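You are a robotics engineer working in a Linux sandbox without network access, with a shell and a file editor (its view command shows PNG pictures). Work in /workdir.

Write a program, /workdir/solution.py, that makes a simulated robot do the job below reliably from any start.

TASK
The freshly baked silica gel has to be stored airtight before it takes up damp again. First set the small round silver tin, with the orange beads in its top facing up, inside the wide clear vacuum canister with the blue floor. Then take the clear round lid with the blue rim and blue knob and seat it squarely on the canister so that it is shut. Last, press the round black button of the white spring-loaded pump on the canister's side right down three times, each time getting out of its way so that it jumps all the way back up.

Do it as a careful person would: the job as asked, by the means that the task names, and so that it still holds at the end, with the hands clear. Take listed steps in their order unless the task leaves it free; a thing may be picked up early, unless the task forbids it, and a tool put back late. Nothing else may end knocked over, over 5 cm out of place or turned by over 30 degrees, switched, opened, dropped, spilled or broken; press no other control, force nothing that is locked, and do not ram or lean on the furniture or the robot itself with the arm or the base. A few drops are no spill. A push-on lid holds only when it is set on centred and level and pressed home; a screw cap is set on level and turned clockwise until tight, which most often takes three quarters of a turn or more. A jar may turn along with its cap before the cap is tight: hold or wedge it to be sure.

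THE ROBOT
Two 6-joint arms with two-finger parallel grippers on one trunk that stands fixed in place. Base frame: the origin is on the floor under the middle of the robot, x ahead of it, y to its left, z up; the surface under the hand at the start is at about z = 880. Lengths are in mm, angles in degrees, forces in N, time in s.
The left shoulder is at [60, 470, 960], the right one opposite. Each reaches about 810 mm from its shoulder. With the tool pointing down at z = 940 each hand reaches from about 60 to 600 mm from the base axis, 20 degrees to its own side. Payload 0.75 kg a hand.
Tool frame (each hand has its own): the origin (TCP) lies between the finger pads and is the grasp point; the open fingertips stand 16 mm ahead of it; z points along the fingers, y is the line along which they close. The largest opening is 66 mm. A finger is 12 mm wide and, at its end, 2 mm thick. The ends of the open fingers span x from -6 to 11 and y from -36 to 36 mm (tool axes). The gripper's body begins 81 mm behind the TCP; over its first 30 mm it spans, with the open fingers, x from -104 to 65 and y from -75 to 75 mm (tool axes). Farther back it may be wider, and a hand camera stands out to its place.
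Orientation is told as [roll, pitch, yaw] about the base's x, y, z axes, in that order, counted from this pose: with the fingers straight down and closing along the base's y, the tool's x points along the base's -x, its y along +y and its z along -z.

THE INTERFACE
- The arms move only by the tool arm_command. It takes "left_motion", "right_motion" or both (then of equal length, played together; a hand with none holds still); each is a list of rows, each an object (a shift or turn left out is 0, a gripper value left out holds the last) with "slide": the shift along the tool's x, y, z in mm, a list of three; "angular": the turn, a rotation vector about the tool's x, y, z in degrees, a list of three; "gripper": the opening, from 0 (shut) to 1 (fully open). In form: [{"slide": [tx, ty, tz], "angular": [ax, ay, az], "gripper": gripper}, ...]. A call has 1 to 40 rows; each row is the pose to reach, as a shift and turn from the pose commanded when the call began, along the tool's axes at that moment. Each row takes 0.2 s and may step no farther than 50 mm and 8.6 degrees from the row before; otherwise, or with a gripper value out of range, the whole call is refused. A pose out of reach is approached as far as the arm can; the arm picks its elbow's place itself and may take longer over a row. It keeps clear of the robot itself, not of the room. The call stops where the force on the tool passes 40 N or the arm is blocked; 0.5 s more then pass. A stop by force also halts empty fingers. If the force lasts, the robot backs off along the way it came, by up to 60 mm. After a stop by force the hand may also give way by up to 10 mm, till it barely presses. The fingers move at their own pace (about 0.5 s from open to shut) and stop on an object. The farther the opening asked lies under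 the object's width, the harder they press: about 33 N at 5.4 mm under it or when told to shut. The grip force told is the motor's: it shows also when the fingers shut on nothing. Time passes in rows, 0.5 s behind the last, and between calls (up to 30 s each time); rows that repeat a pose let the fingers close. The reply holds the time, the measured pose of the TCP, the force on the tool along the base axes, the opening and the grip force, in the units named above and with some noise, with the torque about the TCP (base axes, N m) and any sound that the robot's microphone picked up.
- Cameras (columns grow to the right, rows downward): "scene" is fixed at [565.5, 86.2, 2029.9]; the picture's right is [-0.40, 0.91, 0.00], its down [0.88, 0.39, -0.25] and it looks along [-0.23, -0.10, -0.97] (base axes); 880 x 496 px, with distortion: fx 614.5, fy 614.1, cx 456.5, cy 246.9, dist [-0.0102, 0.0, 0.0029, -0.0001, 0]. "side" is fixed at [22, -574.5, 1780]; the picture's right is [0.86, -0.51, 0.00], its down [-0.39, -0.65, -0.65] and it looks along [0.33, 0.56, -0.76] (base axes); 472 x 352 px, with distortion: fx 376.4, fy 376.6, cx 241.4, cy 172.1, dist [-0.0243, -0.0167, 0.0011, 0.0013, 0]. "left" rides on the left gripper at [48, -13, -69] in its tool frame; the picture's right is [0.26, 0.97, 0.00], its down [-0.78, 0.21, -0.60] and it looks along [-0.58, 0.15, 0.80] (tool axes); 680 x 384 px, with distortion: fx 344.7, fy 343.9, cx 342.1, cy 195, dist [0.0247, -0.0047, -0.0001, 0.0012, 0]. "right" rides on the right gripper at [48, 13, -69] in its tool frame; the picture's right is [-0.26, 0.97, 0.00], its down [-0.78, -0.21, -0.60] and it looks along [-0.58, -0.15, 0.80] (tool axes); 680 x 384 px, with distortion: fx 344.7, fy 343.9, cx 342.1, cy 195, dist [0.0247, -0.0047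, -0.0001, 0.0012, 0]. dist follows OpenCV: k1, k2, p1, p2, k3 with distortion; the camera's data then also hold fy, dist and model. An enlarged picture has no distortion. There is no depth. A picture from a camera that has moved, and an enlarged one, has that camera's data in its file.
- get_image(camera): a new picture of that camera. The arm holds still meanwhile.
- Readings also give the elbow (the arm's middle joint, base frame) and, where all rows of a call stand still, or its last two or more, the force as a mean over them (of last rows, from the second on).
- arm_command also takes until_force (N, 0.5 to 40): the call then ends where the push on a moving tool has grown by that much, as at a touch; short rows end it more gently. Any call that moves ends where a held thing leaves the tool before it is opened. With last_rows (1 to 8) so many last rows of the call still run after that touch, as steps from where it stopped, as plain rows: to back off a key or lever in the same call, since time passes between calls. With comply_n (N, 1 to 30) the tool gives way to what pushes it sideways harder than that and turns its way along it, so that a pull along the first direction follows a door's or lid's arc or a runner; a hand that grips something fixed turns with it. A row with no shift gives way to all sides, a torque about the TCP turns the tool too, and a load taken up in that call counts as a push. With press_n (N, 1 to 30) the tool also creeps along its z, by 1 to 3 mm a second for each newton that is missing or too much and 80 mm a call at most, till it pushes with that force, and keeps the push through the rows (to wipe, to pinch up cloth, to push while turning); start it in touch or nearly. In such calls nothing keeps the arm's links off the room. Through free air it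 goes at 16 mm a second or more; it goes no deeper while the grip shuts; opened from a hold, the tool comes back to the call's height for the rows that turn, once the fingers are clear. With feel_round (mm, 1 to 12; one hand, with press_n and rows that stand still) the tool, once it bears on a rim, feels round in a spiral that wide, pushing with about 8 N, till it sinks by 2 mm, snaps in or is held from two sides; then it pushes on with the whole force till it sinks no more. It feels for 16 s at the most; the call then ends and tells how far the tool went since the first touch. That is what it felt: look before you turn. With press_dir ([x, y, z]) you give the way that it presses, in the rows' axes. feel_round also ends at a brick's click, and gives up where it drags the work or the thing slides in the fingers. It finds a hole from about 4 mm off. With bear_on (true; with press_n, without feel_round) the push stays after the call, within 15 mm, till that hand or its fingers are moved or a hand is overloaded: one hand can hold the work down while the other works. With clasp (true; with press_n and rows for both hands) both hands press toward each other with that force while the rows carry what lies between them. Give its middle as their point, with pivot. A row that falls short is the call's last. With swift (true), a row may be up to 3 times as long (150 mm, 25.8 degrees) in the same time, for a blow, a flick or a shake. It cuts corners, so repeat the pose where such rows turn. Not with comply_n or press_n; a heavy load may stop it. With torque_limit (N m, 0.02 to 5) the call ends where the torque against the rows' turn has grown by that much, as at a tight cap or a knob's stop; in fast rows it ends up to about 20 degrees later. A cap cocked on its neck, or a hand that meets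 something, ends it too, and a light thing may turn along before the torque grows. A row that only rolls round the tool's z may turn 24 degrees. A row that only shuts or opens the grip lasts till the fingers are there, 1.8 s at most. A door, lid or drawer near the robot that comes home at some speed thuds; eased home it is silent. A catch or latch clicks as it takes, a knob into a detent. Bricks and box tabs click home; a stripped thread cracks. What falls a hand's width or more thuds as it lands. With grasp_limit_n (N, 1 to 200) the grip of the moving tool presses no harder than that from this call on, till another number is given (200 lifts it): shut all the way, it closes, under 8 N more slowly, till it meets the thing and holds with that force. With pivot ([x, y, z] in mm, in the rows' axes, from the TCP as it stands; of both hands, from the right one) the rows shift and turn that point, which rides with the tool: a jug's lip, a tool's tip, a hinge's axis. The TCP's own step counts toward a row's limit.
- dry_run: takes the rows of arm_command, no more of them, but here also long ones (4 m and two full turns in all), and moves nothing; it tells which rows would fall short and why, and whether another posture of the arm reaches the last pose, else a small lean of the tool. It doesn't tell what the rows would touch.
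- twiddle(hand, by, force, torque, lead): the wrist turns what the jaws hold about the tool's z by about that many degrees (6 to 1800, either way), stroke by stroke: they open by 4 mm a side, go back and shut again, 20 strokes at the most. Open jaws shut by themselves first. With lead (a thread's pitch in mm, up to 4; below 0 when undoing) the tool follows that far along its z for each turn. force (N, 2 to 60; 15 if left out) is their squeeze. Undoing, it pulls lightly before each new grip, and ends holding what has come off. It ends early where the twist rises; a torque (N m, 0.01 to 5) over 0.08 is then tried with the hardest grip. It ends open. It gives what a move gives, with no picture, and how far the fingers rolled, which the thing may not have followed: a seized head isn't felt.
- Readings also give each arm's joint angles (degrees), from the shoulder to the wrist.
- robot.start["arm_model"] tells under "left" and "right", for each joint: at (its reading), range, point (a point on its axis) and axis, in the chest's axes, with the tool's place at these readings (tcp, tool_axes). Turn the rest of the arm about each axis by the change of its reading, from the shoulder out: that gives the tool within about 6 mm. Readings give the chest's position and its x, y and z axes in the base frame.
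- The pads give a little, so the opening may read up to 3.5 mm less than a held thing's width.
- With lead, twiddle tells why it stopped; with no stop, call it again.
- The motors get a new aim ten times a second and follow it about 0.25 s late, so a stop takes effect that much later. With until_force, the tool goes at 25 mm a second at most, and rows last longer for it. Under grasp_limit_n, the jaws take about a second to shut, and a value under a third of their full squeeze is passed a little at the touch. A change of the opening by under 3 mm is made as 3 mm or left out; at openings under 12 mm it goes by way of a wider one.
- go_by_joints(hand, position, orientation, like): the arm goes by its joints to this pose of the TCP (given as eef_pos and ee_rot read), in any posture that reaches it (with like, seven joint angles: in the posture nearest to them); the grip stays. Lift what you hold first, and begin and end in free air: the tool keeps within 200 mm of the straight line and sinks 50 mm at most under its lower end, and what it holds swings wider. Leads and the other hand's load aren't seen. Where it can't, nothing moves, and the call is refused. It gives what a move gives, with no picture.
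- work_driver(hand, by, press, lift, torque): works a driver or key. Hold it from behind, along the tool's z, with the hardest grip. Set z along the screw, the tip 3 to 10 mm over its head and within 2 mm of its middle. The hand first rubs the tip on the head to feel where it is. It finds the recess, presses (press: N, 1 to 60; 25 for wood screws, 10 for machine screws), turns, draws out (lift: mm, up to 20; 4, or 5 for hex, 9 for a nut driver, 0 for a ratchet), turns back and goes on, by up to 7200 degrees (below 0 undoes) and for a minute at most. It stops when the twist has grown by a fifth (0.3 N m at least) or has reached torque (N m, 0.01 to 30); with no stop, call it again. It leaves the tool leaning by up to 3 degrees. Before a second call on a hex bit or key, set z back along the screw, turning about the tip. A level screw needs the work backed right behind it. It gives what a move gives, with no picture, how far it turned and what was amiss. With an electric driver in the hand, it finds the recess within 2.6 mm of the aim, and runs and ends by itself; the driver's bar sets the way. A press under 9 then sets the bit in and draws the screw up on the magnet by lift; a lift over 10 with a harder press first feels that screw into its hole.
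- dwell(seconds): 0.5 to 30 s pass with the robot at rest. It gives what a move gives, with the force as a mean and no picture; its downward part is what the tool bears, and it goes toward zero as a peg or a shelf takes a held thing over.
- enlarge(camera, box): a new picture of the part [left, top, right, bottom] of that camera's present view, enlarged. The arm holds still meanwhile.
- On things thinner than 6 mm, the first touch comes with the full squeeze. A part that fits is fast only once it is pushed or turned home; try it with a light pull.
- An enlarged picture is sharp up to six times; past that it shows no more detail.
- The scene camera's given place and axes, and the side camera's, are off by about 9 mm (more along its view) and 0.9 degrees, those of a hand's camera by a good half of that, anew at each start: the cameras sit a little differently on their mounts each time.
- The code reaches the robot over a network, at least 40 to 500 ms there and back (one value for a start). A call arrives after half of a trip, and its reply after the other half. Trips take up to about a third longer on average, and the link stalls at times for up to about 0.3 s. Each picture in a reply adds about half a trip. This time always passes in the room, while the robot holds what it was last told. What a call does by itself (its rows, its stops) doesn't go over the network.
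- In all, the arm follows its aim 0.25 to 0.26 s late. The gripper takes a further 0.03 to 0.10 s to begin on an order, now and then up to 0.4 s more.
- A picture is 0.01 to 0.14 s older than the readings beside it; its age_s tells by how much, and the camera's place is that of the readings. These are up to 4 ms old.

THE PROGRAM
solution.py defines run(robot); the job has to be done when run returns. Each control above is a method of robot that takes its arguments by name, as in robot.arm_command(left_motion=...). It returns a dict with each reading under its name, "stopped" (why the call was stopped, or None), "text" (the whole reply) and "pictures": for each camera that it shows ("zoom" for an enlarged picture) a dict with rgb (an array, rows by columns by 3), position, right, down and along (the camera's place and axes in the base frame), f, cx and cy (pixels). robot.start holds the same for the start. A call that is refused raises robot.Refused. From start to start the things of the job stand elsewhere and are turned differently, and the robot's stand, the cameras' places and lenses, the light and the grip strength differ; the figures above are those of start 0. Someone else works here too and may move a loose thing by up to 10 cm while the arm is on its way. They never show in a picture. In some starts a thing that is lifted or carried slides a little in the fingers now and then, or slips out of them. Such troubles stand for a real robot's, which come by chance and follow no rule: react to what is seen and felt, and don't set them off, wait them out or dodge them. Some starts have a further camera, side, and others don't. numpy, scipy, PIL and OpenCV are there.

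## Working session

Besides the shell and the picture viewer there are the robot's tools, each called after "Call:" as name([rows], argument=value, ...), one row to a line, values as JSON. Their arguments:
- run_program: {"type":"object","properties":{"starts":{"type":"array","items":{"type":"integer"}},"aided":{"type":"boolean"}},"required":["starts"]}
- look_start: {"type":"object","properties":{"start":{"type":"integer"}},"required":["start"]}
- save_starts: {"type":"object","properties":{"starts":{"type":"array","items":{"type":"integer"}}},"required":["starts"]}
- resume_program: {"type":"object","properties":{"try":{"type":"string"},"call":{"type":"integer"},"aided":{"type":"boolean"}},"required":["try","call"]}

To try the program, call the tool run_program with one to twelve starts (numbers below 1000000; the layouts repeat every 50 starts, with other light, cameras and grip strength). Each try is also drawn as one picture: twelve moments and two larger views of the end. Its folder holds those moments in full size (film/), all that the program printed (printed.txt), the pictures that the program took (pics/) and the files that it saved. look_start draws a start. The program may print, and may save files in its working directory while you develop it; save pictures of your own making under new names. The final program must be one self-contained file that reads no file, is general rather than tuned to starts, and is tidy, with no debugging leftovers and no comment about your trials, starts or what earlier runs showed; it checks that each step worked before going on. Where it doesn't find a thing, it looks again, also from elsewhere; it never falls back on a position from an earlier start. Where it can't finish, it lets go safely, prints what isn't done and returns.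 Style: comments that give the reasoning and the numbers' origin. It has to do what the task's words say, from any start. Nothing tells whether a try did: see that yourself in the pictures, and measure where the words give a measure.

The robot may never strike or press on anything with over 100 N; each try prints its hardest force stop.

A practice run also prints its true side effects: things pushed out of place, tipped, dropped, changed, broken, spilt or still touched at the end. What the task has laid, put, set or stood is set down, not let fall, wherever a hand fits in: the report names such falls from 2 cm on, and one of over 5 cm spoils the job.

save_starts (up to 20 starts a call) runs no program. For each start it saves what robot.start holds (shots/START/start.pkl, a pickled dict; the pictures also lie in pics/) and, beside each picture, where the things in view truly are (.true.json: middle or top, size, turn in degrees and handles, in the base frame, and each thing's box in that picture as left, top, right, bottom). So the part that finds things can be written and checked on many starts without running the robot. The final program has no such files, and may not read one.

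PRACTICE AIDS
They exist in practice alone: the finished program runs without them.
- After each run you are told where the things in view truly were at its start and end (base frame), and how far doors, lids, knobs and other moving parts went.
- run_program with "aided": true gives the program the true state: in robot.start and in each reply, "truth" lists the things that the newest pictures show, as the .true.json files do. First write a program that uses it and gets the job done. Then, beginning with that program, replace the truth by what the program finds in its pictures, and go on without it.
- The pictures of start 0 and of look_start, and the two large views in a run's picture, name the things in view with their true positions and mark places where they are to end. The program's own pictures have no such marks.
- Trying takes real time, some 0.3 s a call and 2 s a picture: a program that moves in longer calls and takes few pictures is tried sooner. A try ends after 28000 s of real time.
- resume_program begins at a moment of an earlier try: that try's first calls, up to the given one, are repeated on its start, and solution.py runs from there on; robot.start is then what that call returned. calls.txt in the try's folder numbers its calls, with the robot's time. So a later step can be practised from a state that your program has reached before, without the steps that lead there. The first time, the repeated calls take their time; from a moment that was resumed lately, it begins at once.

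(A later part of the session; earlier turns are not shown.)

```bash
cd /workdir && cat src/b.py && cat src/dbg.py && cat src/exphead.py
```

```text
# ---------------------------------------------------------------------------------------------------- the arms

DOWN = np.diag([-1.0, 1.0, -1.0])  # the tool's axes at roll = pitch = yaw = 0
JOINTS = [0, 1, 3, 4, 5, 6]  # of the seven that are told, the third never moves
WRIST = np.array([0.0, 0.0, -200.0])  # in the tool's axes, from the arm model
REACH = 597.0  # shoulder to wrist: the links give 606, and a straight elbow can't be steered
OPEN = 66.0
TRAVEL = TABLE + 205  # a TCP this high takes the fingers, and what they hold, over the pump


def tool_axes(azimuth, tilt):
    """Fingers pointing down but for a tilt towards azimuth, and closing level; the hand camera is underneath."""
    return Rotation.from_euler('ZY', [azimuth, -tilt], degrees=True).as_matrix() @ DOWN


def finger_edges(width):
    """Points on the outline of both fingers as the hand camera sees it, and the outline's direction (tool axes).
    The corners are measured in that camera's pictures at several openings."""
    corners = np.array([[13.87, 14.82, -14], [7.69, 2.22, 16], [7.69, -0.08, 16], [-2.06, -0.08, 16],
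                        [-16.44, 3.9, -24]])
    points, directions = [], []
    for side in (1, -1):
        c = (corners + [0, width / 2, 0]) * [1, side, 1]
        for a, b, t in ((c[0], c[1], np.linspace(0.2, 0.95, 16)), (c[2], c[3], np.linspace(0.25, 0.8, 8)),
                        (c[3], c[4], np.linspace(0.05, 0.8, 16))):
            points.append(a + t[:, None] * (b - a))
            directions.append(np.tile(side * (b - a) / norm(b - a), (len(t), 1)))
    return np.concatenate(points), np.concatenate(directions)


def hand_points():
    """Points all over the open hand, in the tool's axes, from boxes (x, y, z ranges) that are mirrored in y."""
    boxes = [((-10, 14), (44, 44), (0, 0)), ((-17, 22), (55, 55), (-20, -20)), ((-26, 31), (63, 63), (-60, -40)),
             ((-22, 22), (0, 78), (-74, -74)), ((-37, 31), (0, 78), (-100, -100)),  # fingers, and their rail
             ((44, 65), (24, 24), (-90, -69)), ((65, 65), (0, 0), (-90, -69)),  # the camera underneath
             ((-118, -40), (22, 22), (-115, -95)), ((-30, 30), (30, 30), (-170, -130))]  # bracket on top, motor
    half = np.array([p for box in boxes
                     for p in product(*(np.linspace(a, b, int(np.ceil((b - a) / 22)) + 1) for a, b in box))])
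    return np.unique(np.concatenate([half, half * [1, -1, 1]]), axis=0)


HAND = hand_points()


def clearance(points, canister):
    """How far points are from the canister's wall, its pump and the blue block under the pump."""
    x, y, z = np.moveaxis(apply(inv(canister), points), -1, 0)

    def beyond(*sides):
        return np.sqrt(sum(np.maximum(side, 0) ** 2 for side in sides))

    wall = beyond(np.abs(np.hypot(x, y) - 122.7) - 2.7, z - RIM)
    pump = beyond(np.hypot(x - BUTTON.at[0], y - BUTTON.at[1]) - 20, z - BUTTON.z1)
    block = beyond(np.abs(x) - 76, np.abs(y + 150) - 24, z - VALVE.z1)
    return np.minimum(np.minimum(wall, pump), block)


class Arm:
    """One arm, moved in straight lines to poses of its own readings."""

    def __init__(self, robot, side):
        self.robot, self.side, sign = robot, side, 1 if side == 'left' else -1
        model, chest = robot.start['arm_model'][side], np.array(robot.start['chest position'])
        self.zero, self.pivots = np.array(model['at'])[JOINTS], np.array(model['point'])[JOINTS] + chest
        self.axes = np.array(model['axis'])[JOINTS]
        self.axes /= norm(self.axes, axis=1)[:, None]
        self.tool = pose(model['tcp'] + chest, Rotation.from_matrix(np.array(model['tool_axes']).T).as_matrix())
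        self.shoulder = self.pivots[1]
        self.sign, self.snapped = sign, False
        self.read(robot.start)
        self.goal = self.command = self.T
        self.lag, self.sag = np.zeros(6), np.zeros(6)
        # The hand camera in the tool's axes, as the interface gives it; calibrate corrects it.
        axes = [[0.256 * sign, -0.776, -0.577], [0.967, 0.205 * sign, 0.153 * sign], [0, -0.597, 0.803]]
        self.mount = pose([47.7, -12.7 * sign, -68.6], Rotation.from_matrix(axes).as_matrix())
        self.calibrated = False
        self.held = None  # the pose, in the tool's axes, of what the hand holds
        self.home = None  # where the hand's thing first lay
        self.rise = 0.0  # by how much the readings are too high, as found at the last grasp

    def forward(self, q):
        """The tool's pose at joint angles q, and the Jacobian."""
        T, axes, pivots = np.eye(4), [], []
        for axis, pivot, R in zip(self.axes, self.pivots, turn(self.axes * (q - self.zero)[:, None])):
            axes.append(T[:3, :3] @ axis)
            pivots.append(apply(T, pivot))
            T = T @ pose(pivot - R @ pivot, R)
        T = T @ self.tool
        return T, np.vstack([np.cross(axes, T[:3, 3] - pivots).T, np.transpose(axes)])

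    def joints(self, goal, q):
        """The joint angles near q that bring the tool to goal; damped, since the wrist may be nearly straight."""
        weight = np.repeat([1, 200], 3)  # a turn counts by what it moves 200 mm away
        for _ in range(20):
            T, J = self.forward(q)
            error, J = weight * between(T, goal) * np.repeat([1, np.pi / 180], 3), weight[:, None] * J
            if norm(error) < 0.02:
                break
            q = q + np.clip(np.degrees(np.linalg.solve(J.T @ J + 9 * np.eye(6), J.T @ error)), -10, 10)
            q[2] = max(q[2], 10)  # the elbow stays bent the way it is
        return q

    def azimuth(self, point):
        return np.degrees(np.arctan2(point[1] - self.shoulder[1], point[0] - self.shoulder[0]))

    def pull_in(self, points, R, reach=REACH):
        """The level shift towards the shoulder that brings TCPs at these points, with axes R, within reach."""
        wrist = points + R @ WRIST - self.shoulder
        level = wrist * [1, 1, 0]
        out = norm(level, axis=-1, keepdims=True)
        return -level / out * np.maximum(out - np.sqrt(reach ** 2 - wrist[..., 2:] ** 2), 0)

    def reachable(self, T):
        return shifted(T, self.pull_in(T[:3, 3], T[:3, :3]))

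    def tilt_to_reach(self, point, least, most, reach=REACH):
        """The least outward tilt with which the TCP gets to point: a tilted hand adds to the arm's length."""
        return next((tilt for tilt in range(least, most)
                     if not self.pull_in(point, tool_axes(self.azimuth(point), tilt), reach).any()), most)

    def carrying(self, spot):
        """The pose that has the held thing level at spot, with the fingers pointing away from the shoulder."""
        ahead = self.held[2, :3]
        R = turn((self.azimuth(spot) - np.degrees(np.arctan2(ahead[1], ahead[0]))) * UP)
        return pose(spot + self.rise * UP, R) @ inv(self.held)

    def room(self, points, R, canister):
        """How far hand and forearm keep from the canister with the TCP at each point. The forearm is taken as level,
        which is its lowest, and 40 mm in radius."""
        wrist = points + R @ WRIST
        back = (self.shoulder - wrist) * [1, 1, 0]
        back /= norm(back, axis=-1, keepdims=True)
        forearm = wrist[..., None, :] + np.arange(0, 200, 30)[:, None] * back[..., None, :]
        return np.minimum(clearance(points[..., None, :] + HAND @ R.T, canister).min(-1),
                          clearance(forearm, canister).min(-1) - 40)

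    def read(self, reply):
        def told(name):
            return np.array(reply[f'{self.side}_{name}'])

        self.T = pose(told('eef_pos'), Rotation.from_euler('xyz', told('ee_rot'), degrees=True).as_matrix() @ DOWN)
        self.q = self.joints(self.T, told('joint angles')[JOINTS])
        self.width, self.force = float(told('width')), told('wrist_force')
        self.snapped |= 'snap' in (reply.get('heard') or '')

    def slack(self, q):
        """How far friction keeps each joint behind its command; the shoulder's grows with its load, so with reach."""
        wrist = apply(self.forward(q)[0], WRIST)
        return np.array([0.15, 0.45 + 0.0014 * norm((wrist - self.shoulder)[:2]), 0.45, 0.1, 0.2, 0.1])

    def send(self, commands, width=None):
        """Play the commanded poses as rows. Tells whether they ran to their end."""
        rows = [inv(self.command) @ T for T in commands]
        rows = [{'slide': T[:3, 3].tolist(), 'angular': rotvec(T[:3, :3]).tolist()} for T in rows]
        if width is not None:
            rows[0]['gripper'] = width / OPEN
        reply = self.robot.arm_command(**{f'{self.side}_motion': rows})
        self.read(reply)
        note(self, reply, commands[-1])  # DEBUG
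        self.command = commands[-1]
        if reply['stopped']:
            self.goal = self.command = self.T  # a stop sets the command to the reading
        if self.held is not None and self.width < 20:
            self.held = None
            raise Trouble(f'what the {self.side} hand held has slipped out')
        return not reply['stopped']

    def aim(self, goal, step, start=None):
        """Send the tool to goal by step mm a row, each joint commanded ahead by its slack in the way it turns.
        The line begins where the tool is, or at start, so as to keep up a push."""
        if norm(apply(goal, WRIST) - self.shoulder) > REACH + 6:
            raise Trouble(f"the {self.side} hand can't reach {goal[:3, 3].round()}")
        start = self.T if start is None else start
        way, self.goal = between(start, goal), goal
        count = int(np.clip(np.ceil(max(norm(way[:3]) / step, norm(way[3:]) / 5)), 1, 26))
        q, commands = self.joints(start, self.q), [self.command]
        for k in range(1, count + 1):
            before, q = q, self.joints(nudge(start, way * k / count), q)
            slack = self.slack(q)
            self.lag = np.clip(self.lag + (q - before) * slack / 0.04, -slack, slack)
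            last = commands[-1]
            jump = between(last, nudge(self.forward(q + self.lag)[0], self.sag))
            parts = int(max(norm(jump[:3]) / 48, norm(jump[3:]) / 8)) + 1  # a row may take 50 mm and 8.6 degrees
            commands += [nudge(last, jump * (i + 1) / parts) for i in range(parts)]
        return self.send(commands[1:] + commands[-1:])

    def move(self, goal, step=25):
        """Go to goal through free air. What it falls short by is the arm's sag, and is allowed for from then on.
        A stretched arm reads its joints' friction as up to 40 N, so a single stop doesn't prove an obstacle."""
        whole = self.aim(goal, step) or self.aim(goal, step / 2)
        short = between(self.T, goal)
        if not whole or norm(short[:3]) > 30:
            raise Trouble(f'the {self.side} hand was stopped on its way')
        self.sag = np.clip(self.sag + short, *np.outer([-1, 1], np.repeat([35, 5], 3)))

    def travel(self, goal, step=35):
        """Go to goal by way of a height that is above everything near the work."""
        def raised(T):
            return self.reachable(shifted(T, max(TRAVEL - T[2, 3], 0) * UP))

        if self.T[2, 3] < TRAVEL - 15:
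            self.move(raised(self.T), 20)
        if goal[2, 3] < TRAVEL - 15:
            self.move(raised(goal), step)
        self.move(self.reachable(goal), min(step, 20) if goal[2, 3] < TRAVEL - 15 else step)

    def park(self):
        """Out of the scene camera's way: open and by the shoulder, or with its load over its end of the bench."""
        if self.held is not None:
            goal = self.carrying(np.array([430, 450 * self.sign, TRAVEL - 30]))
        else:
            goal = pose(self.shoulder + [230, 5 * self.sign, 200], DOWN)
            if self.width < OPEN - 3:
                self.grip(OPEN)
        if norm(between(self.T, goal)) > 30:
            self.travel(goal)

    def touch_down(self, T):
        """Set the held thing down where T should have it. The arm gives way by about 2 mm a newton, so it stands
        firmly, and softly, once the tool stays 10 mm above its aim."""
        start = self.T
        for lower in (14, 24, 34):
            goal = shifted(T, -lower * UP)
            whole, start = self.aim(goal, 6, start), goal
            if not whole or self.T[2, 3] > T[2, 3] + 18:
                raise Trouble(f'something is in the way under the {self.side} hand')
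            if self.T[2, 3] > goal[2, 3] + 10:
                return
        raise Trouble(f'the {self.side} hand finds nothing to set down on')

    def push(self, touch, travel):
        """Push straight down from the pose touch, harder step by step, and yield the depth after each; the steps
        are small near the travel that is expected. What resists holds the soft arm back, so the aim is led on by
        what the tool fell short, sideways too. It ends short of the robot's own stop at 40 N."""
        lead, depth = between(self.T, self.goal) * [0, 0, 1, 0, 0, 0], touch[2, 3] - self.T[2, 3]
        for _ in range(16):
            goal = shifted(touch, -(max(depth, 0) + np.clip(travel + 3 - depth, 7, 20)) * UP)
            if self.force[2] > 36 or not self.aim(nudge(goal, lead), 10, self.goal):
                return
            lead += between(self.T, goal)
            depth = touch[2, 3] - self.T[2, 3]
            yield depth

    def grip(self, width):
        self.send([self.command] * 4, width)  # the fingers take 0.5 s and may begin 0.5 s late

    def take(self, thing, width, height):
        """Shut the fingers on the thing at this pose, which is this wide and truly lies at this height."""
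        self.grip(0)
        if abs(self.width - width) > 5:
            raise Trouble(f"the {self.side} hand didn't get its thing by the middle")
        self.held, self.rise = inv(self.T) @ thing, thing[2, 3] - height
        self.home = thing[:3, 3] if self.home is None else self.home

    def let_go(self):
        self.aim(self.T, 10)  # ease off, so that the hand doesn't sink when it opens
        self.held = None
        self.grip(OPEN)

    def look(self):
        view = View(picture(self.robot.get_image(camera=self.side))[self.side])
        view.T = self.T @ self.mount
        return view

    def calibrate(self):
        """The camera may sit 1 cm from where it is said to; the outline of the open fingers shows where."""
        if self.calibrated:
            return
        view, (points, directions) = self.look(), finger_edges(self.width)

        def seen(x, points=points):
            view.T = nudge(self.mount, x)
            return view.project(points)

        x = np.zeros(6)
        out = (seen(x, points + directions) - seen(x))[:, ::-1] * [-1, 1]
        out /= norm(out, axis=1)[:, None]
        shifts = np.mgrid[-15:16:1.5, -12:13:1.5, -15:16:3].reshape(3, -1).T
        uv = seen(x, points - shifts[:, None])
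        contrast = view.sample('dark', uv - 4 * out) - view.sample('dark', uv + 4 * out)
        x[:3] = shifts[np.nansum(contrast, axis=1).argmax()]
        for reach in (8, 5, 3, 2):
            hit, fall = view.edge('dark', seen(x), out, reach)

            def misses(x):
                return ((seen(x) - hit) * out).sum(1)[fall > 0.08]

            x = refine(misses, x, np.repeat([10.0, 1.0], 3), reach / 3)
        log(self.side, 'mount', x, np.sum(np.abs(misses(x)) < 1) / len(points))  # DEBUG
        if np.sum(np.abs(misses(x)) < 1) > 0.6 * len(points):
            self.mount, self.calibrated = nudge(self.mount, x), True


import pickle
np.set_printoptions(precision=1, suppress=True, linewidth=200)
TRUTH, JLOG, _LOG, _N, QUIET = {}, [], [], [0], []
def log(*a):
    if not _LOG: _LOG.append(open('log.txt', 'w'))
    _LOG[0].write(' '.join(str(round(x, 2)) if isinstance(x, float) else np.array2string(x, precision=2 if np.abs(x).max(initial=0) < 1.01 else 1) if isinstance(x, np.ndarray) else str(x) for x in a) + '\n'); _LOG[0].flush()
def picture(reply):
    for t in reply.get('truth', []): TRUTH[t['name']] = t
    if reply.get('heard'): log('PICTURE HEARD', reply['heard'])
    return reply['pictures']
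def show(view, T, drums, shares):
    if QUIET: return
    name = {TIN_TOP: 'tin', RING: 'lid', WALL: 'can', PLATE: 'plate', BUTTON: 'pump'}.get(drums[0], 'button')
    im = view.rgb[..., ::-1].copy()
    for d in drums:
        for u in outline(view, T, d)[1]:
            if np.abs(u).max() < 5000: cv2.circle(im, (int(u[0] * 8), int(u[1] * 8)), 6, (0, 0, 255), -1, cv2.LINE_AA, 3)
    _N[0] += 1
    cv2.imwrite(f'fit_{_N[0]:03d}_{name}.jpg', im)
    pickle.dump((cv2.imencode('.png', view.rgb)[1], view.f, view.c, view.T, T, dict(TRUTH)), open(f'fit_{_N[0]:03d}_{name}.pkl', 'wb'))
    t = TRUTH.get({'tin': 'silica gel tin', 'lid': 'canister lid', 'button': 'vacuum pump'}.get(name, 'vacuum canister inside'), {})
    log(f'  fit{_N[0]}', name, 'S' if view.T[2, 3] > 1600 else 'H', T[:3, 3], rotvec(T[:3, :3]), shares, 'true', *[t[k] for k in ('centre', 'top', 'tilt', 'now') if k in t])
def note(arm, reply, command):
    g = getattr(arm, 'goal', arm.T); e = between(g, arm.T)
    snd = 'HEARD ' + str(reply['heard']) if reply.get('heard') else ''
    log(' ', arm.side[0], g[:3, 3].round().astype(int), 'err', e[:3].round(1), e[3:].round(1), 'sag', arm.sag[:3].round().astype(int), 'F', np.round(reply[arm.side + '_wrist_force']).astype(int), 'w', arm.width, (reply['stopped'] or '')[:70], snd)
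    JLOG.append((arm.side, arm.q, arm.joints(command, arm.q), arm.lag, arm.held is not None, reply['stopped'], arm.forward(arm.q)[1], np.r_[reply[arm.side + '_wrist_force'], reply[arm.side + '_ft_torque']], arm.sag.copy())); pickle.dump(JLOG, open('jlog.pkl', 'wb'))
def final(robot, job):
    if 'side' in robot.start['pictures']:
        u = View(robot.start['pictures']['side']).project(apply(job.canister, [0, -90, 50]))
        try:
            r = picture(robot.enlarge(camera='side', box=[max(0, int(u[0]) - 70), max(0, int(u[1]) - 52), int(u[0]) + 70, int(u[1]) + 52]))
            cv2.imwrite('end.jpg', r['zoom']['rgb'][..., ::-1])
        except Exception as e: log('no end picture', e)
    log('END', *[TRUTH.get(n, {}).get(k) for n, k in (('silica gel tin', 'centre'), ('silica gel tin', 'tilt'), ('vacuum canister inside', 'top'), ('canister lid', 'centre'), ('canister lid', 'tilt'))])

def resumed(robot, n):
    s = pickle.load(open(f'/workdir/shots/{n}/start.pkl', 'rb'))
    for k in ('arm_model', 'chest position', 'pictures'):
        if not robot.start.get(k): robot.start[k] = s[k]
    return Job(robot)
def tell(robot, cam='scene'):
    r = robot.get_image(camera=cam); picture(r)
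    log('   lid', TRUTH['canister lid']['centre'], TRUTH['canister lid'].get('tilt'), 'can', TRUTH['vacuum canister inside']['top'])
```

```bash
cd /workdir && sed -n 1,330p src/c.py
```

```text
# ---------------------------------------------------------------------------------------------------- the job

BENCH, BENCH_HALF = np.array([510, 0, TABLE]), (230, 640)  # the part of the bench that the hands reach
TIN_TILT = 35  # enough to reach into the canister; from 45 on the wrist would be straight at the tin
TIN_GRIP = pose([-2.8, 0, -16])  # from the middle of the fingertips to the TCP
TIN_HEIGHT = 13  # of the fingertips' middle on the tin's side
CATCH = 2.5  # the lid snaps home when it is no farther than this from the middle


class Job:
    def __init__(self, robot):
        self.robot, self.left, self.right = robot, Arm(robot, 'left'), Arm(robot, 'right')
        self.scene = self.close_up = self.canister = None
        self.shift = np.zeros(3)  # the correction of the scene camera's place
        self.strokes = 0

    # Finding things

    def fixed_view(self, camera):
        view = View(picture(self.robot.get_image(camera=camera))[camera])
        view.T = shifted(view.T, self.shift * (camera == 'scene'))
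        return view

    def enlarge(self, point, half):
        middle, half = self.scene.project(point), half * self.scene.pixels_per_mm(point)
        box = np.clip([middle - half, middle + half], 0, self.scene.size)
        view = View(picture(self.robot.enlarge(camera='scene', box=box.astype(int).ravel().tolist()))['zoom'])
        view.T = shifted(view.T, self.shift)
        return view

    def views(self):
        """The scene camera's picture, then ones from elsewhere: the side camera's, and the free hands' from above."""
        yield self.scene
        if 'side' in self.robot.start['pictures']:
            yield self.fixed_view('side')
        for arm, inward in product((self.right, self.left), (45, 10)):
            if arm.held is None:
                azimuth = -inward * arm.sign
                arm.travel(pose(arm.shoulder + 270 * heading(azimuth) + 230 * UP, tool_axes(azimuth, 0)))
                view = arm.look()
                arm.park()
                yield view

    def sightings(self, score, least):
        """Each view in which some spot on the bench scores at least this, and that spot."""
        for view in self.views():
            spot, value = best_spot(view, score, BENCH, BENCH_HALF, 3.5)
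            log('sighting', spot, value)  # DEBUG
            if value > least:
                yield view, spot

    def survey(self, is_open):
        """Take both hands out of the way and find the canister. A lid on it would pass for its wall, so then only
        the button and the valve tell how it has moved on the bench."""
        self.right.park()
        self.left.park()
        self.scene = self.fixed_view('scene')
        guesses = (round_the_valve(view, valve) for view, valve in self.sightings(valve_score, 0.5))
        for guess in chain([] if is_open else [self.canister], guesses):
            self.close_up = self.enlarge(apply(guess, [0, -25, 60]), 200)
            if not is_open:
                guess = self.canister @ flattened(inv(self.canister) @ guess)
            guess = slide_to_match(self.close_up, [PLATE, *PUMP], guess, 36)
            T, found = fit(self.close_up, PUMP, guess, 10, 10 if is_open else 0.01, 0.01, 3)
            if is_open:  # the faint wall comes last, lest it settle on a stronger edge close by
                T, found = fit(self.close_up, [PLATE, *PUMP], T, 5, 15, 0.7, 2, reach=5)
                T, found = fit(self.close_up, CANISTER, T, 2, 1, 0.7, 1, reach=2)
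            if found.sum() > (2 if is_open else 0.8):
                self.canister = T
                return
        raise Trouble("the canister isn't seen")

    def watch_canister(self):
        """A new close-up. Wood where the blue floor and block were means that the canister has been moved."""
        view = self.enlarge(apply(self.canister, [0, -25, 60]), 200)
        block = [[x, y, 40] for x in range(-20, 41, 10) for y in (-162, -150)]
        points = apply(self.canister, [[*(112 * circle(72) + FLOOR * UP), *block]])
        was, now = (v.sample('blue', v.project(points)) for v in (self.close_up, view))
        log('bare', np.sum((was > 0.1) & (now < -0.07)), np.sum(was > 0.1))  # DEBUG
        if np.sum((was > 0.1) & (now < -0.07)) > 5:
            raise Trouble('the canister has been moved')
        return view

    def align_scene(self):
        """Shift the scene camera so that it has the canister where the right hand has it. The hand's camera is
        turned by some degrees from its reading; that shows as a tilt of the canister, and is taken out."""
        arm, middle = self.right, self.canister[:3, 3]
        azimuth = arm.azimuth(middle)
        arm.travel(pose(middle * [1, 1, 0] + (TRAVEL + 40) * UP - 170 * heading(azimuth), tool_axes(azimuth, 8)))
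        arm.calibrate()
        seen, found = search_and_fit(arm.look(), CANISTER, pose([*middle[:2], TABLE], self.canister[:3, :3]), 55)
        self.watch_canister()
        if found.sum() < 1.4:
            raise Trouble("the right hand doesn't see the canister")
        hand = arm.T[:3, 3]
        level = hand + flattened(self.canister)[:3, :3] @ seen[:3, :3].T @ (seen[:3, 3] - hand)
        self.shift = np.array([*level[:2], TABLE]) - middle
        log('shift', self.shift, 'level', level)  # DEBUG
        self.canister = shifted(self.canister, self.shift)
        for view in (self.scene, self.close_up):
            view.T = shifted(view.T, self.shift)

    # The tin

    def find_tin(self):
        def score(view, spots):
            return tin_score(view, spots) * (norm(spots - self.right.shoulder, axis=1) < 830)  # within reach

        for _, spot in self.sightings(score, 0.6):
            return spot
        raise Trouble("the tin isn't seen with its beads up")

    def pick_tin(self, spot):
        """The tin is as wide as the open hand, so the fingertips can't come down over it. They slide on from the
        side, 1 cm over the bench, and its round side lets it centre itself between them."""
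        arm = self.right
        stations = [(85, 100), (55, 50), (50, 25), (48, 0), (25, 0), (0, 0)]  # behind the grasp, over it

        def at(tin, azimuth, back, up):
            return tin @ pose((TIN_HEIGHT + up) * UP - back * heading(azimuth), tool_axes(azimuth, TIN_TILT)) @ TIN_GRIP

        def merit(swing):
            poses = np.array([at(pose(spot), arm.azimuth(spot) + swing, *station) for station in stations])
            return min(arm.room(poses[:, :3, 3], poses[0, :3, :3], self.canister).min(), 20) - 0.2 * abs(swing)

        azimuth = arm.azimuth(spot) + max(range(-60, 61, 5), key=merit)
        log('swing', azimuth - arm.azimuth(spot), merit(azimuth - arm.azimuth(spot)))  # DEBUG
        arm.travel(at(pose(spot), azimuth, *stations[0]))
        arm.calibrate()
        view = arm.look()
        tin, found = search_and_fit(view, TIN, pose(best_spot(view, tin_score, spot, (30, 30), 3)[0]), 24)
        for station in stations[1:]:
            if found.sum() < 0.25 or tin_score(view, tin[None, :3, 3]) < 0.4:
                raise Trouble("the tin isn't where it was")
            arm.move(at(tin, azimuth, *station), 12)
            view = arm.look()
            tin, found = fit(view, TIN, tin, 3, 3, 1, reach=5)
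        arm.take(tin, 2 * TIN_TOP.r, TABLE)

    def way_in(self):
        """Poses from over the rim down to the floor. The whole hand must go inside the wall and the forearm past
        the pump, with as little more tilt than at the grasp as the reach allows, and better with a bent elbow."""
        arm, middle, best = self.right, self.canister[:3, 3], (-np.inf, None)
        tin = apply(arm.held, TIN_TOP.r * circle(16))
        spots = np.array([(x, y, 0) for x, y in product(range(-72, 73, 8), repeat=2) if np.hypot(x, y) < 73])
        for tilt, swing, reach in product(range(TIN_TILT, 60, 3), (-20, -10, 0, 10), (REACH - 17, REACH)):
            R = tool_axes(arm.azimuth(middle) + swing, tilt)
            lowest = [*(R @ arm.held[:3, 3])[:2], (tin @ R.T)[:, 2].min() - FLOOR]
            ways = (middle + spots - lowest)[:, None] + np.outer([105, 70, 45, 20, 0], UP)
            pull = arm.pull_in(ways + arm.rise * UP, R, reach)
            room = arm.room(ways + pull, R, self.canister).min(1)
            merit = np.minimum(room, 25) - 0.4 * (tilt + reach) - 0.05 * (abs(swing) + norm(spots, axis=1))
            merit[pull[:, -1].any(1) | (room < 3)] = -np.inf
            if merit.max() > best[0]:
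                best = merit.max(), [pose(p + arm.rise * UP, R) for p in (ways + pull)[merit.argmax()]]
                why = tilt, swing, reach, spots[merit.argmax()], room[merit.argmax()]  # DEBUG
        if best[1] is None:
            raise Trouble('the canister is out of reach')
        log('way in', *why)  # DEBUG
        return best[1]

    def leave_tin(self):
        """Across the corners of its facets the tin is just as wide as the open hand, and may stay wedged in it.
        So the fingers slide down as they draw back, which has the floor hold the tin by friction."""
        arm = self.right
        arm.let_go()
        tin, ahead = pose((arm.T @ inv(TIN_GRIP))[:3, 3] - TIN_HEIGHT * UP), arm.T[:3, 2] * [1, 1, 0]
        low = shifted(arm.T, -7 * ahead / norm(ahead))
        for _ in range(3):
            arm.aim(shifted(low, -10 * UP), 3)
            arm.move(shifted(low, 22 * UP), 12)
            if fit(arm.look(), TIN, tin, 4, 4, 3)[1].sum() > 0.4:
                return
            arm.move(shifted(low, 3 * ahead), 12)
        raise Trouble("the tin isn't seen standing free")

    def store_tin(self):
        arm = self.right
        self.survey(True)
        if not self.shift.any():
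            self.align_scene()
        if arm.held is None:
            spot = self.find_tin()
            if norm((spot - self.canister[:3, 3])[:2]) < WALL.r:
                return True
            self.pick_tin(spot)
        way = self.way_in()
        arm.travel(shifted(way[0], (TRAVEL - way[0][2, 3]) * UP), 25)
        try:
            for T in way[:-1]:
                self.watch_canister()
                arm.move(T, 12)
            arm.touch_down(way[-1])
            self.leave_tin()
        finally:
            for T in way[::-1]:
                if T[2, 3] > arm.T[2, 3] + 10:
                    arm.move(T, 12)
        return False

    # The lid

    def find_lid(self):
        def score(view, spots):
            return lid_score(view, *resting(spots, self.canister))

        for view, spot in self.sightings(score, 0.3):
            (place,), (R,) = resting(spot[None], self.canister)
            lid, found = fit(self.enlarge(place, 160) if view is self.scene else view, LID, pose(place, R), 10, 8, 3)
            if found[:2].sum() > 0.7:
                return lid
        raise Trouble("the lid isn't seen")

    def off_seat(self, lid):
        return apply(inv(self.canister), lid[:3, 3]) - RIM * UP

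    def pick_lid(self, lid):
        arm, spot = self.left, lid[:3, 3]
        azimuth = arm.azimuth(spot)
        # The tilt of the grasp has to do for the canister too. Past 60 degrees the camera would touch the lid.
        tilt = max(arm.tilt_to_reach(p, 30, 57) for p in (spot + 80 * UP, apply(self.canister, 160 * UP))) + 3
        log('lid tilt', tilt)  # DEBUG
        arm.travel(pose(spot + 150 * UP - 100 * heading(azimuth), tool_axes(azimuth, 20)))
        arm.calibrate()
        lid, found = search_and_fit(arm.look(), LID, lid, 50)
        for back, up in ((45, 55), (25, 25), (0, 0)):
            if found[2] < 0.35 or found.sum() < 0.9:
                raise Trouble("the lid isn't where it was")
            # The knob comes 13 mm deep between the fingers; their tips then stay 1 cm over the lid.
            grasp = pose((32 + up) * UP - back * heading(azimuth), tool_axes(azimuth, tilt)) @ pose(-3 * UP)
            arm.move(lid @ grasp, 12)
            lid, found = fit(arm.look(), LID, lid, 3, 3, 1, reach=6)
        arm.take(lid, 2 * KNOB.r, resting(np.array([[*spot[:2], TABLE]]), self.canister)[0][0, 2])

    def lid_miss(self):
        """How far the held lid, lying on the rim, is from the middle. Both are measured in one picture, so the
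        camera's error cancels, and the lid's height and tilt are known to be the rim's."""
        view = self.watch_canister()
        self.canister = fit(view, PUMP, self.canister, 2, 0.01, 0.01, 0.5, reach=5)[0]
        guess = slide_to_match(view, RING_EDGES, self.canister @ pose((RIM + 1) * UP), 30)
        lid, found = fit(view, RING_EDGES, guess, 4, 1, 0.5, reach=4)
        if found.sum() < 0.6:
            raise Trouble("the lid isn't seen lying on the canister")
        log('miss', self.off_seat(lid))  # DEBUG
        return (lid[:3, 3] - apply(self.canister, RIM * UP)) * [1, 1, 0]

    def centre_lid(self, seat, aside):
        """Lay the held lid on the rim, and lift and shift it till it lies aside from the middle, as near as the
        arm can be steered. Gives the hand's pose there."""
        arm = self.left
        for _ in range(4):
            arm.move(shifted(seat, 12 * UP), 12)
            arm.touch_down(seat)
            if arm.snapped:
                break
            miss = self.lid_miss() - aside
            seat = pose(arm.T[:3, 3] - miss, seat[:3, :3])
            if norm(miss) < 0.6 * CATCH:
                break
        return pose(arm.T[:3, 3], seat[:3, :3])

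    def press_lid_home(self):
        arm = self.left
        seat = arm.carrying(apply(self.canister, RIM * UP))
        away = self.canister[:3, :3] @ [-BUTTON.at[0], -BUTTON.at[1], 0] / norm(BUTTON.at)
        for up, aside in ((85, 25), (40, 20)):  # the button leaves only 13 mm to a lid that comes straight down
            (arm.travel if up > 50 else arm.move)(arm.reachable(shifted(seat, up * UP + aside * away)), 25)
            self.watch_canister()
        for aside in [np.zeros(3)] * 2 + [*(CATCH * circle(5))]:  # if the middle won't do, feel round it
            seat = self.centre_lid(seat, aside)
            if arm.snapped or any(arm.snapped for _ in arm.push(seat, 0)) or arm.snapped:
                return
        raise Trouble("the lid doesn't snap home")

    def seat_lid(self):
        arm = self.left
        self.survey(arm.held is not None)
        if arm.held is None:
            lid = self.find_lid()
            log('off seat', self.off_seat(lid))  # DEBUG
            if arm.snapped and norm(self.off_seat(lid)) < 8:
                return True
            arm.snapped = False
            self.pick_lid(lid)
        try:
            if not arm.snapped:
                self.press_lid_home()
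        finally:
            if arm.snapped:  # whatever else has happened: the lid would now lift the canister with it
                arm.let_go()
                arm.move(shifted(arm.T, 40 * UP - 35 * heading(arm.azimuth(arm.T[:3, 3]))), 15)
        return False

    # The pump

    def pump(self):
        arm = self.right
        self.survey(False)
        top = pose(apply(self.canister, [*BUTTON.at, BUTTON.z1]))
        azimuth, far = arm.azimuth(top[:3, 3]), top[:3, 3] + 45 * UP
        # A stretched arm reads its joints' friction as 25 N, which would bring on the force stop; a tilt bends it.
        R = tool_axes(azimuth, arm.tilt_to_reach(far, arm.tilt_to_reach(far, 25, 45, 520), 60, REACH - 15))

        def at(back, up):
            """The fingertips' lower corner over the middle of the button."""
            return pose(top[:3, 3] + up * UP - back * heading(azimuth) - R @ [6, 0, 16], R)

        def sight(view, *unsure, reach):
            seen, found = fit(view, BUTTON_ALONE, top, *unsure, reach=reach)
            if found[0] < 0.45:
                raise Trouble("the pump's button isn't where it was")
            return seen

        arm.travel(pose(top[:3, 3] + 90 * UP - 90 * heading(azimuth), tool_axes(azimuth, 15)))
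        view = arm.look()
        top = slide_to_match(view, BUTTON_ALONE, top, 36)
        top = sight(view, 10, 10, 2, reach=10)
        for back, up in ((25, 40), (0, 20)):
            arm.move(arm.reachable(at(back, up)))
            top = sight(arm.look(), 3, 3, 1, reach=6)
        arm.grip(0)
        while self.strokes < 3:
            arm.move(at(0, 12))
            top, depth = sight(arm.look(), 3, 3, 1, reach=6), 0
            for now in arm.push(at(0, 0), STROKE):
                stalled, depth = now > STROKE - 8 and now < depth + 0.7, now
                if stalled or depth > STROKE + 8:
                    break
```

```bash
cd /workdir && sed -n '331,$p' src/c.py
```

```text
            arm.move(at(0, 22), 30)
            log('stroke', depth)  # DEBUG
            if abs(depth - STROKE) > 8:
                raise Trouble(f'the pump went down by {depth:.0f} mm')
            self.strokes += 1
            top = sight(arm.look(), 3, 3, 1, reach=6)  # it is only found here if it has come all the way up
        return True

    # Trouble

    def put_back(self):
        """Set what a hand holds down where it first lay, or a little farther off if the canister has come near."""
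        for arm, clear in ((self.right, 230), (self.left, 265)):
            if arm.held is not None:
                away = (arm.home - self.canister[:3, 3]) * [1, 1, 0]
                T = arm.carrying(np.array([*self.canister[:2, 3], TABLE]) + away * max(1, clear / norm(away)))
                arm.travel(shifted(T, 20 * UP), 25)
                arm.touch_down(T)
                arm.let_go()

    def do(self, step):
        """A step looks afresh each time, and tells when it sees its work done. A grasp that has led to trouble
        twice is given up."""
        troubles = 0
        for _ in range(9):
            try:
                if troubles > 1:
                    troubles = 0
                    self.put_back()
                if step():
                    return True
            except (Trouble, self.robot.Refused) as trouble:
                print(f'{trouble}; looking again')
                log('TROUBLE', trouble)  # DEBUG
                troubles = troubles + 1 if self.left.held is not None or self.right.held is not None else 0
        return False


def run(robot):
    job = Job(robot)
    steps = {'put the tin into the canister': job.store_tin, 'shut the lid': job.seat_lid,
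             'press the pump three times': job.pump}
    for name, step in list(steps.items()):
        log('=====', step.__name__)  # DEBUG
        if not job.do(step):
            print('Not done:', ', '.join(steps))
            break
        del steps[name]
    for tidy in (job.put_back, job.right.park, job.left.park):
        try:
            tidy()
        except (Trouble, robot.Refused) as trouble:
            print('While clearing away:', trouble)
    final(robot, job)  # DEBUG
```

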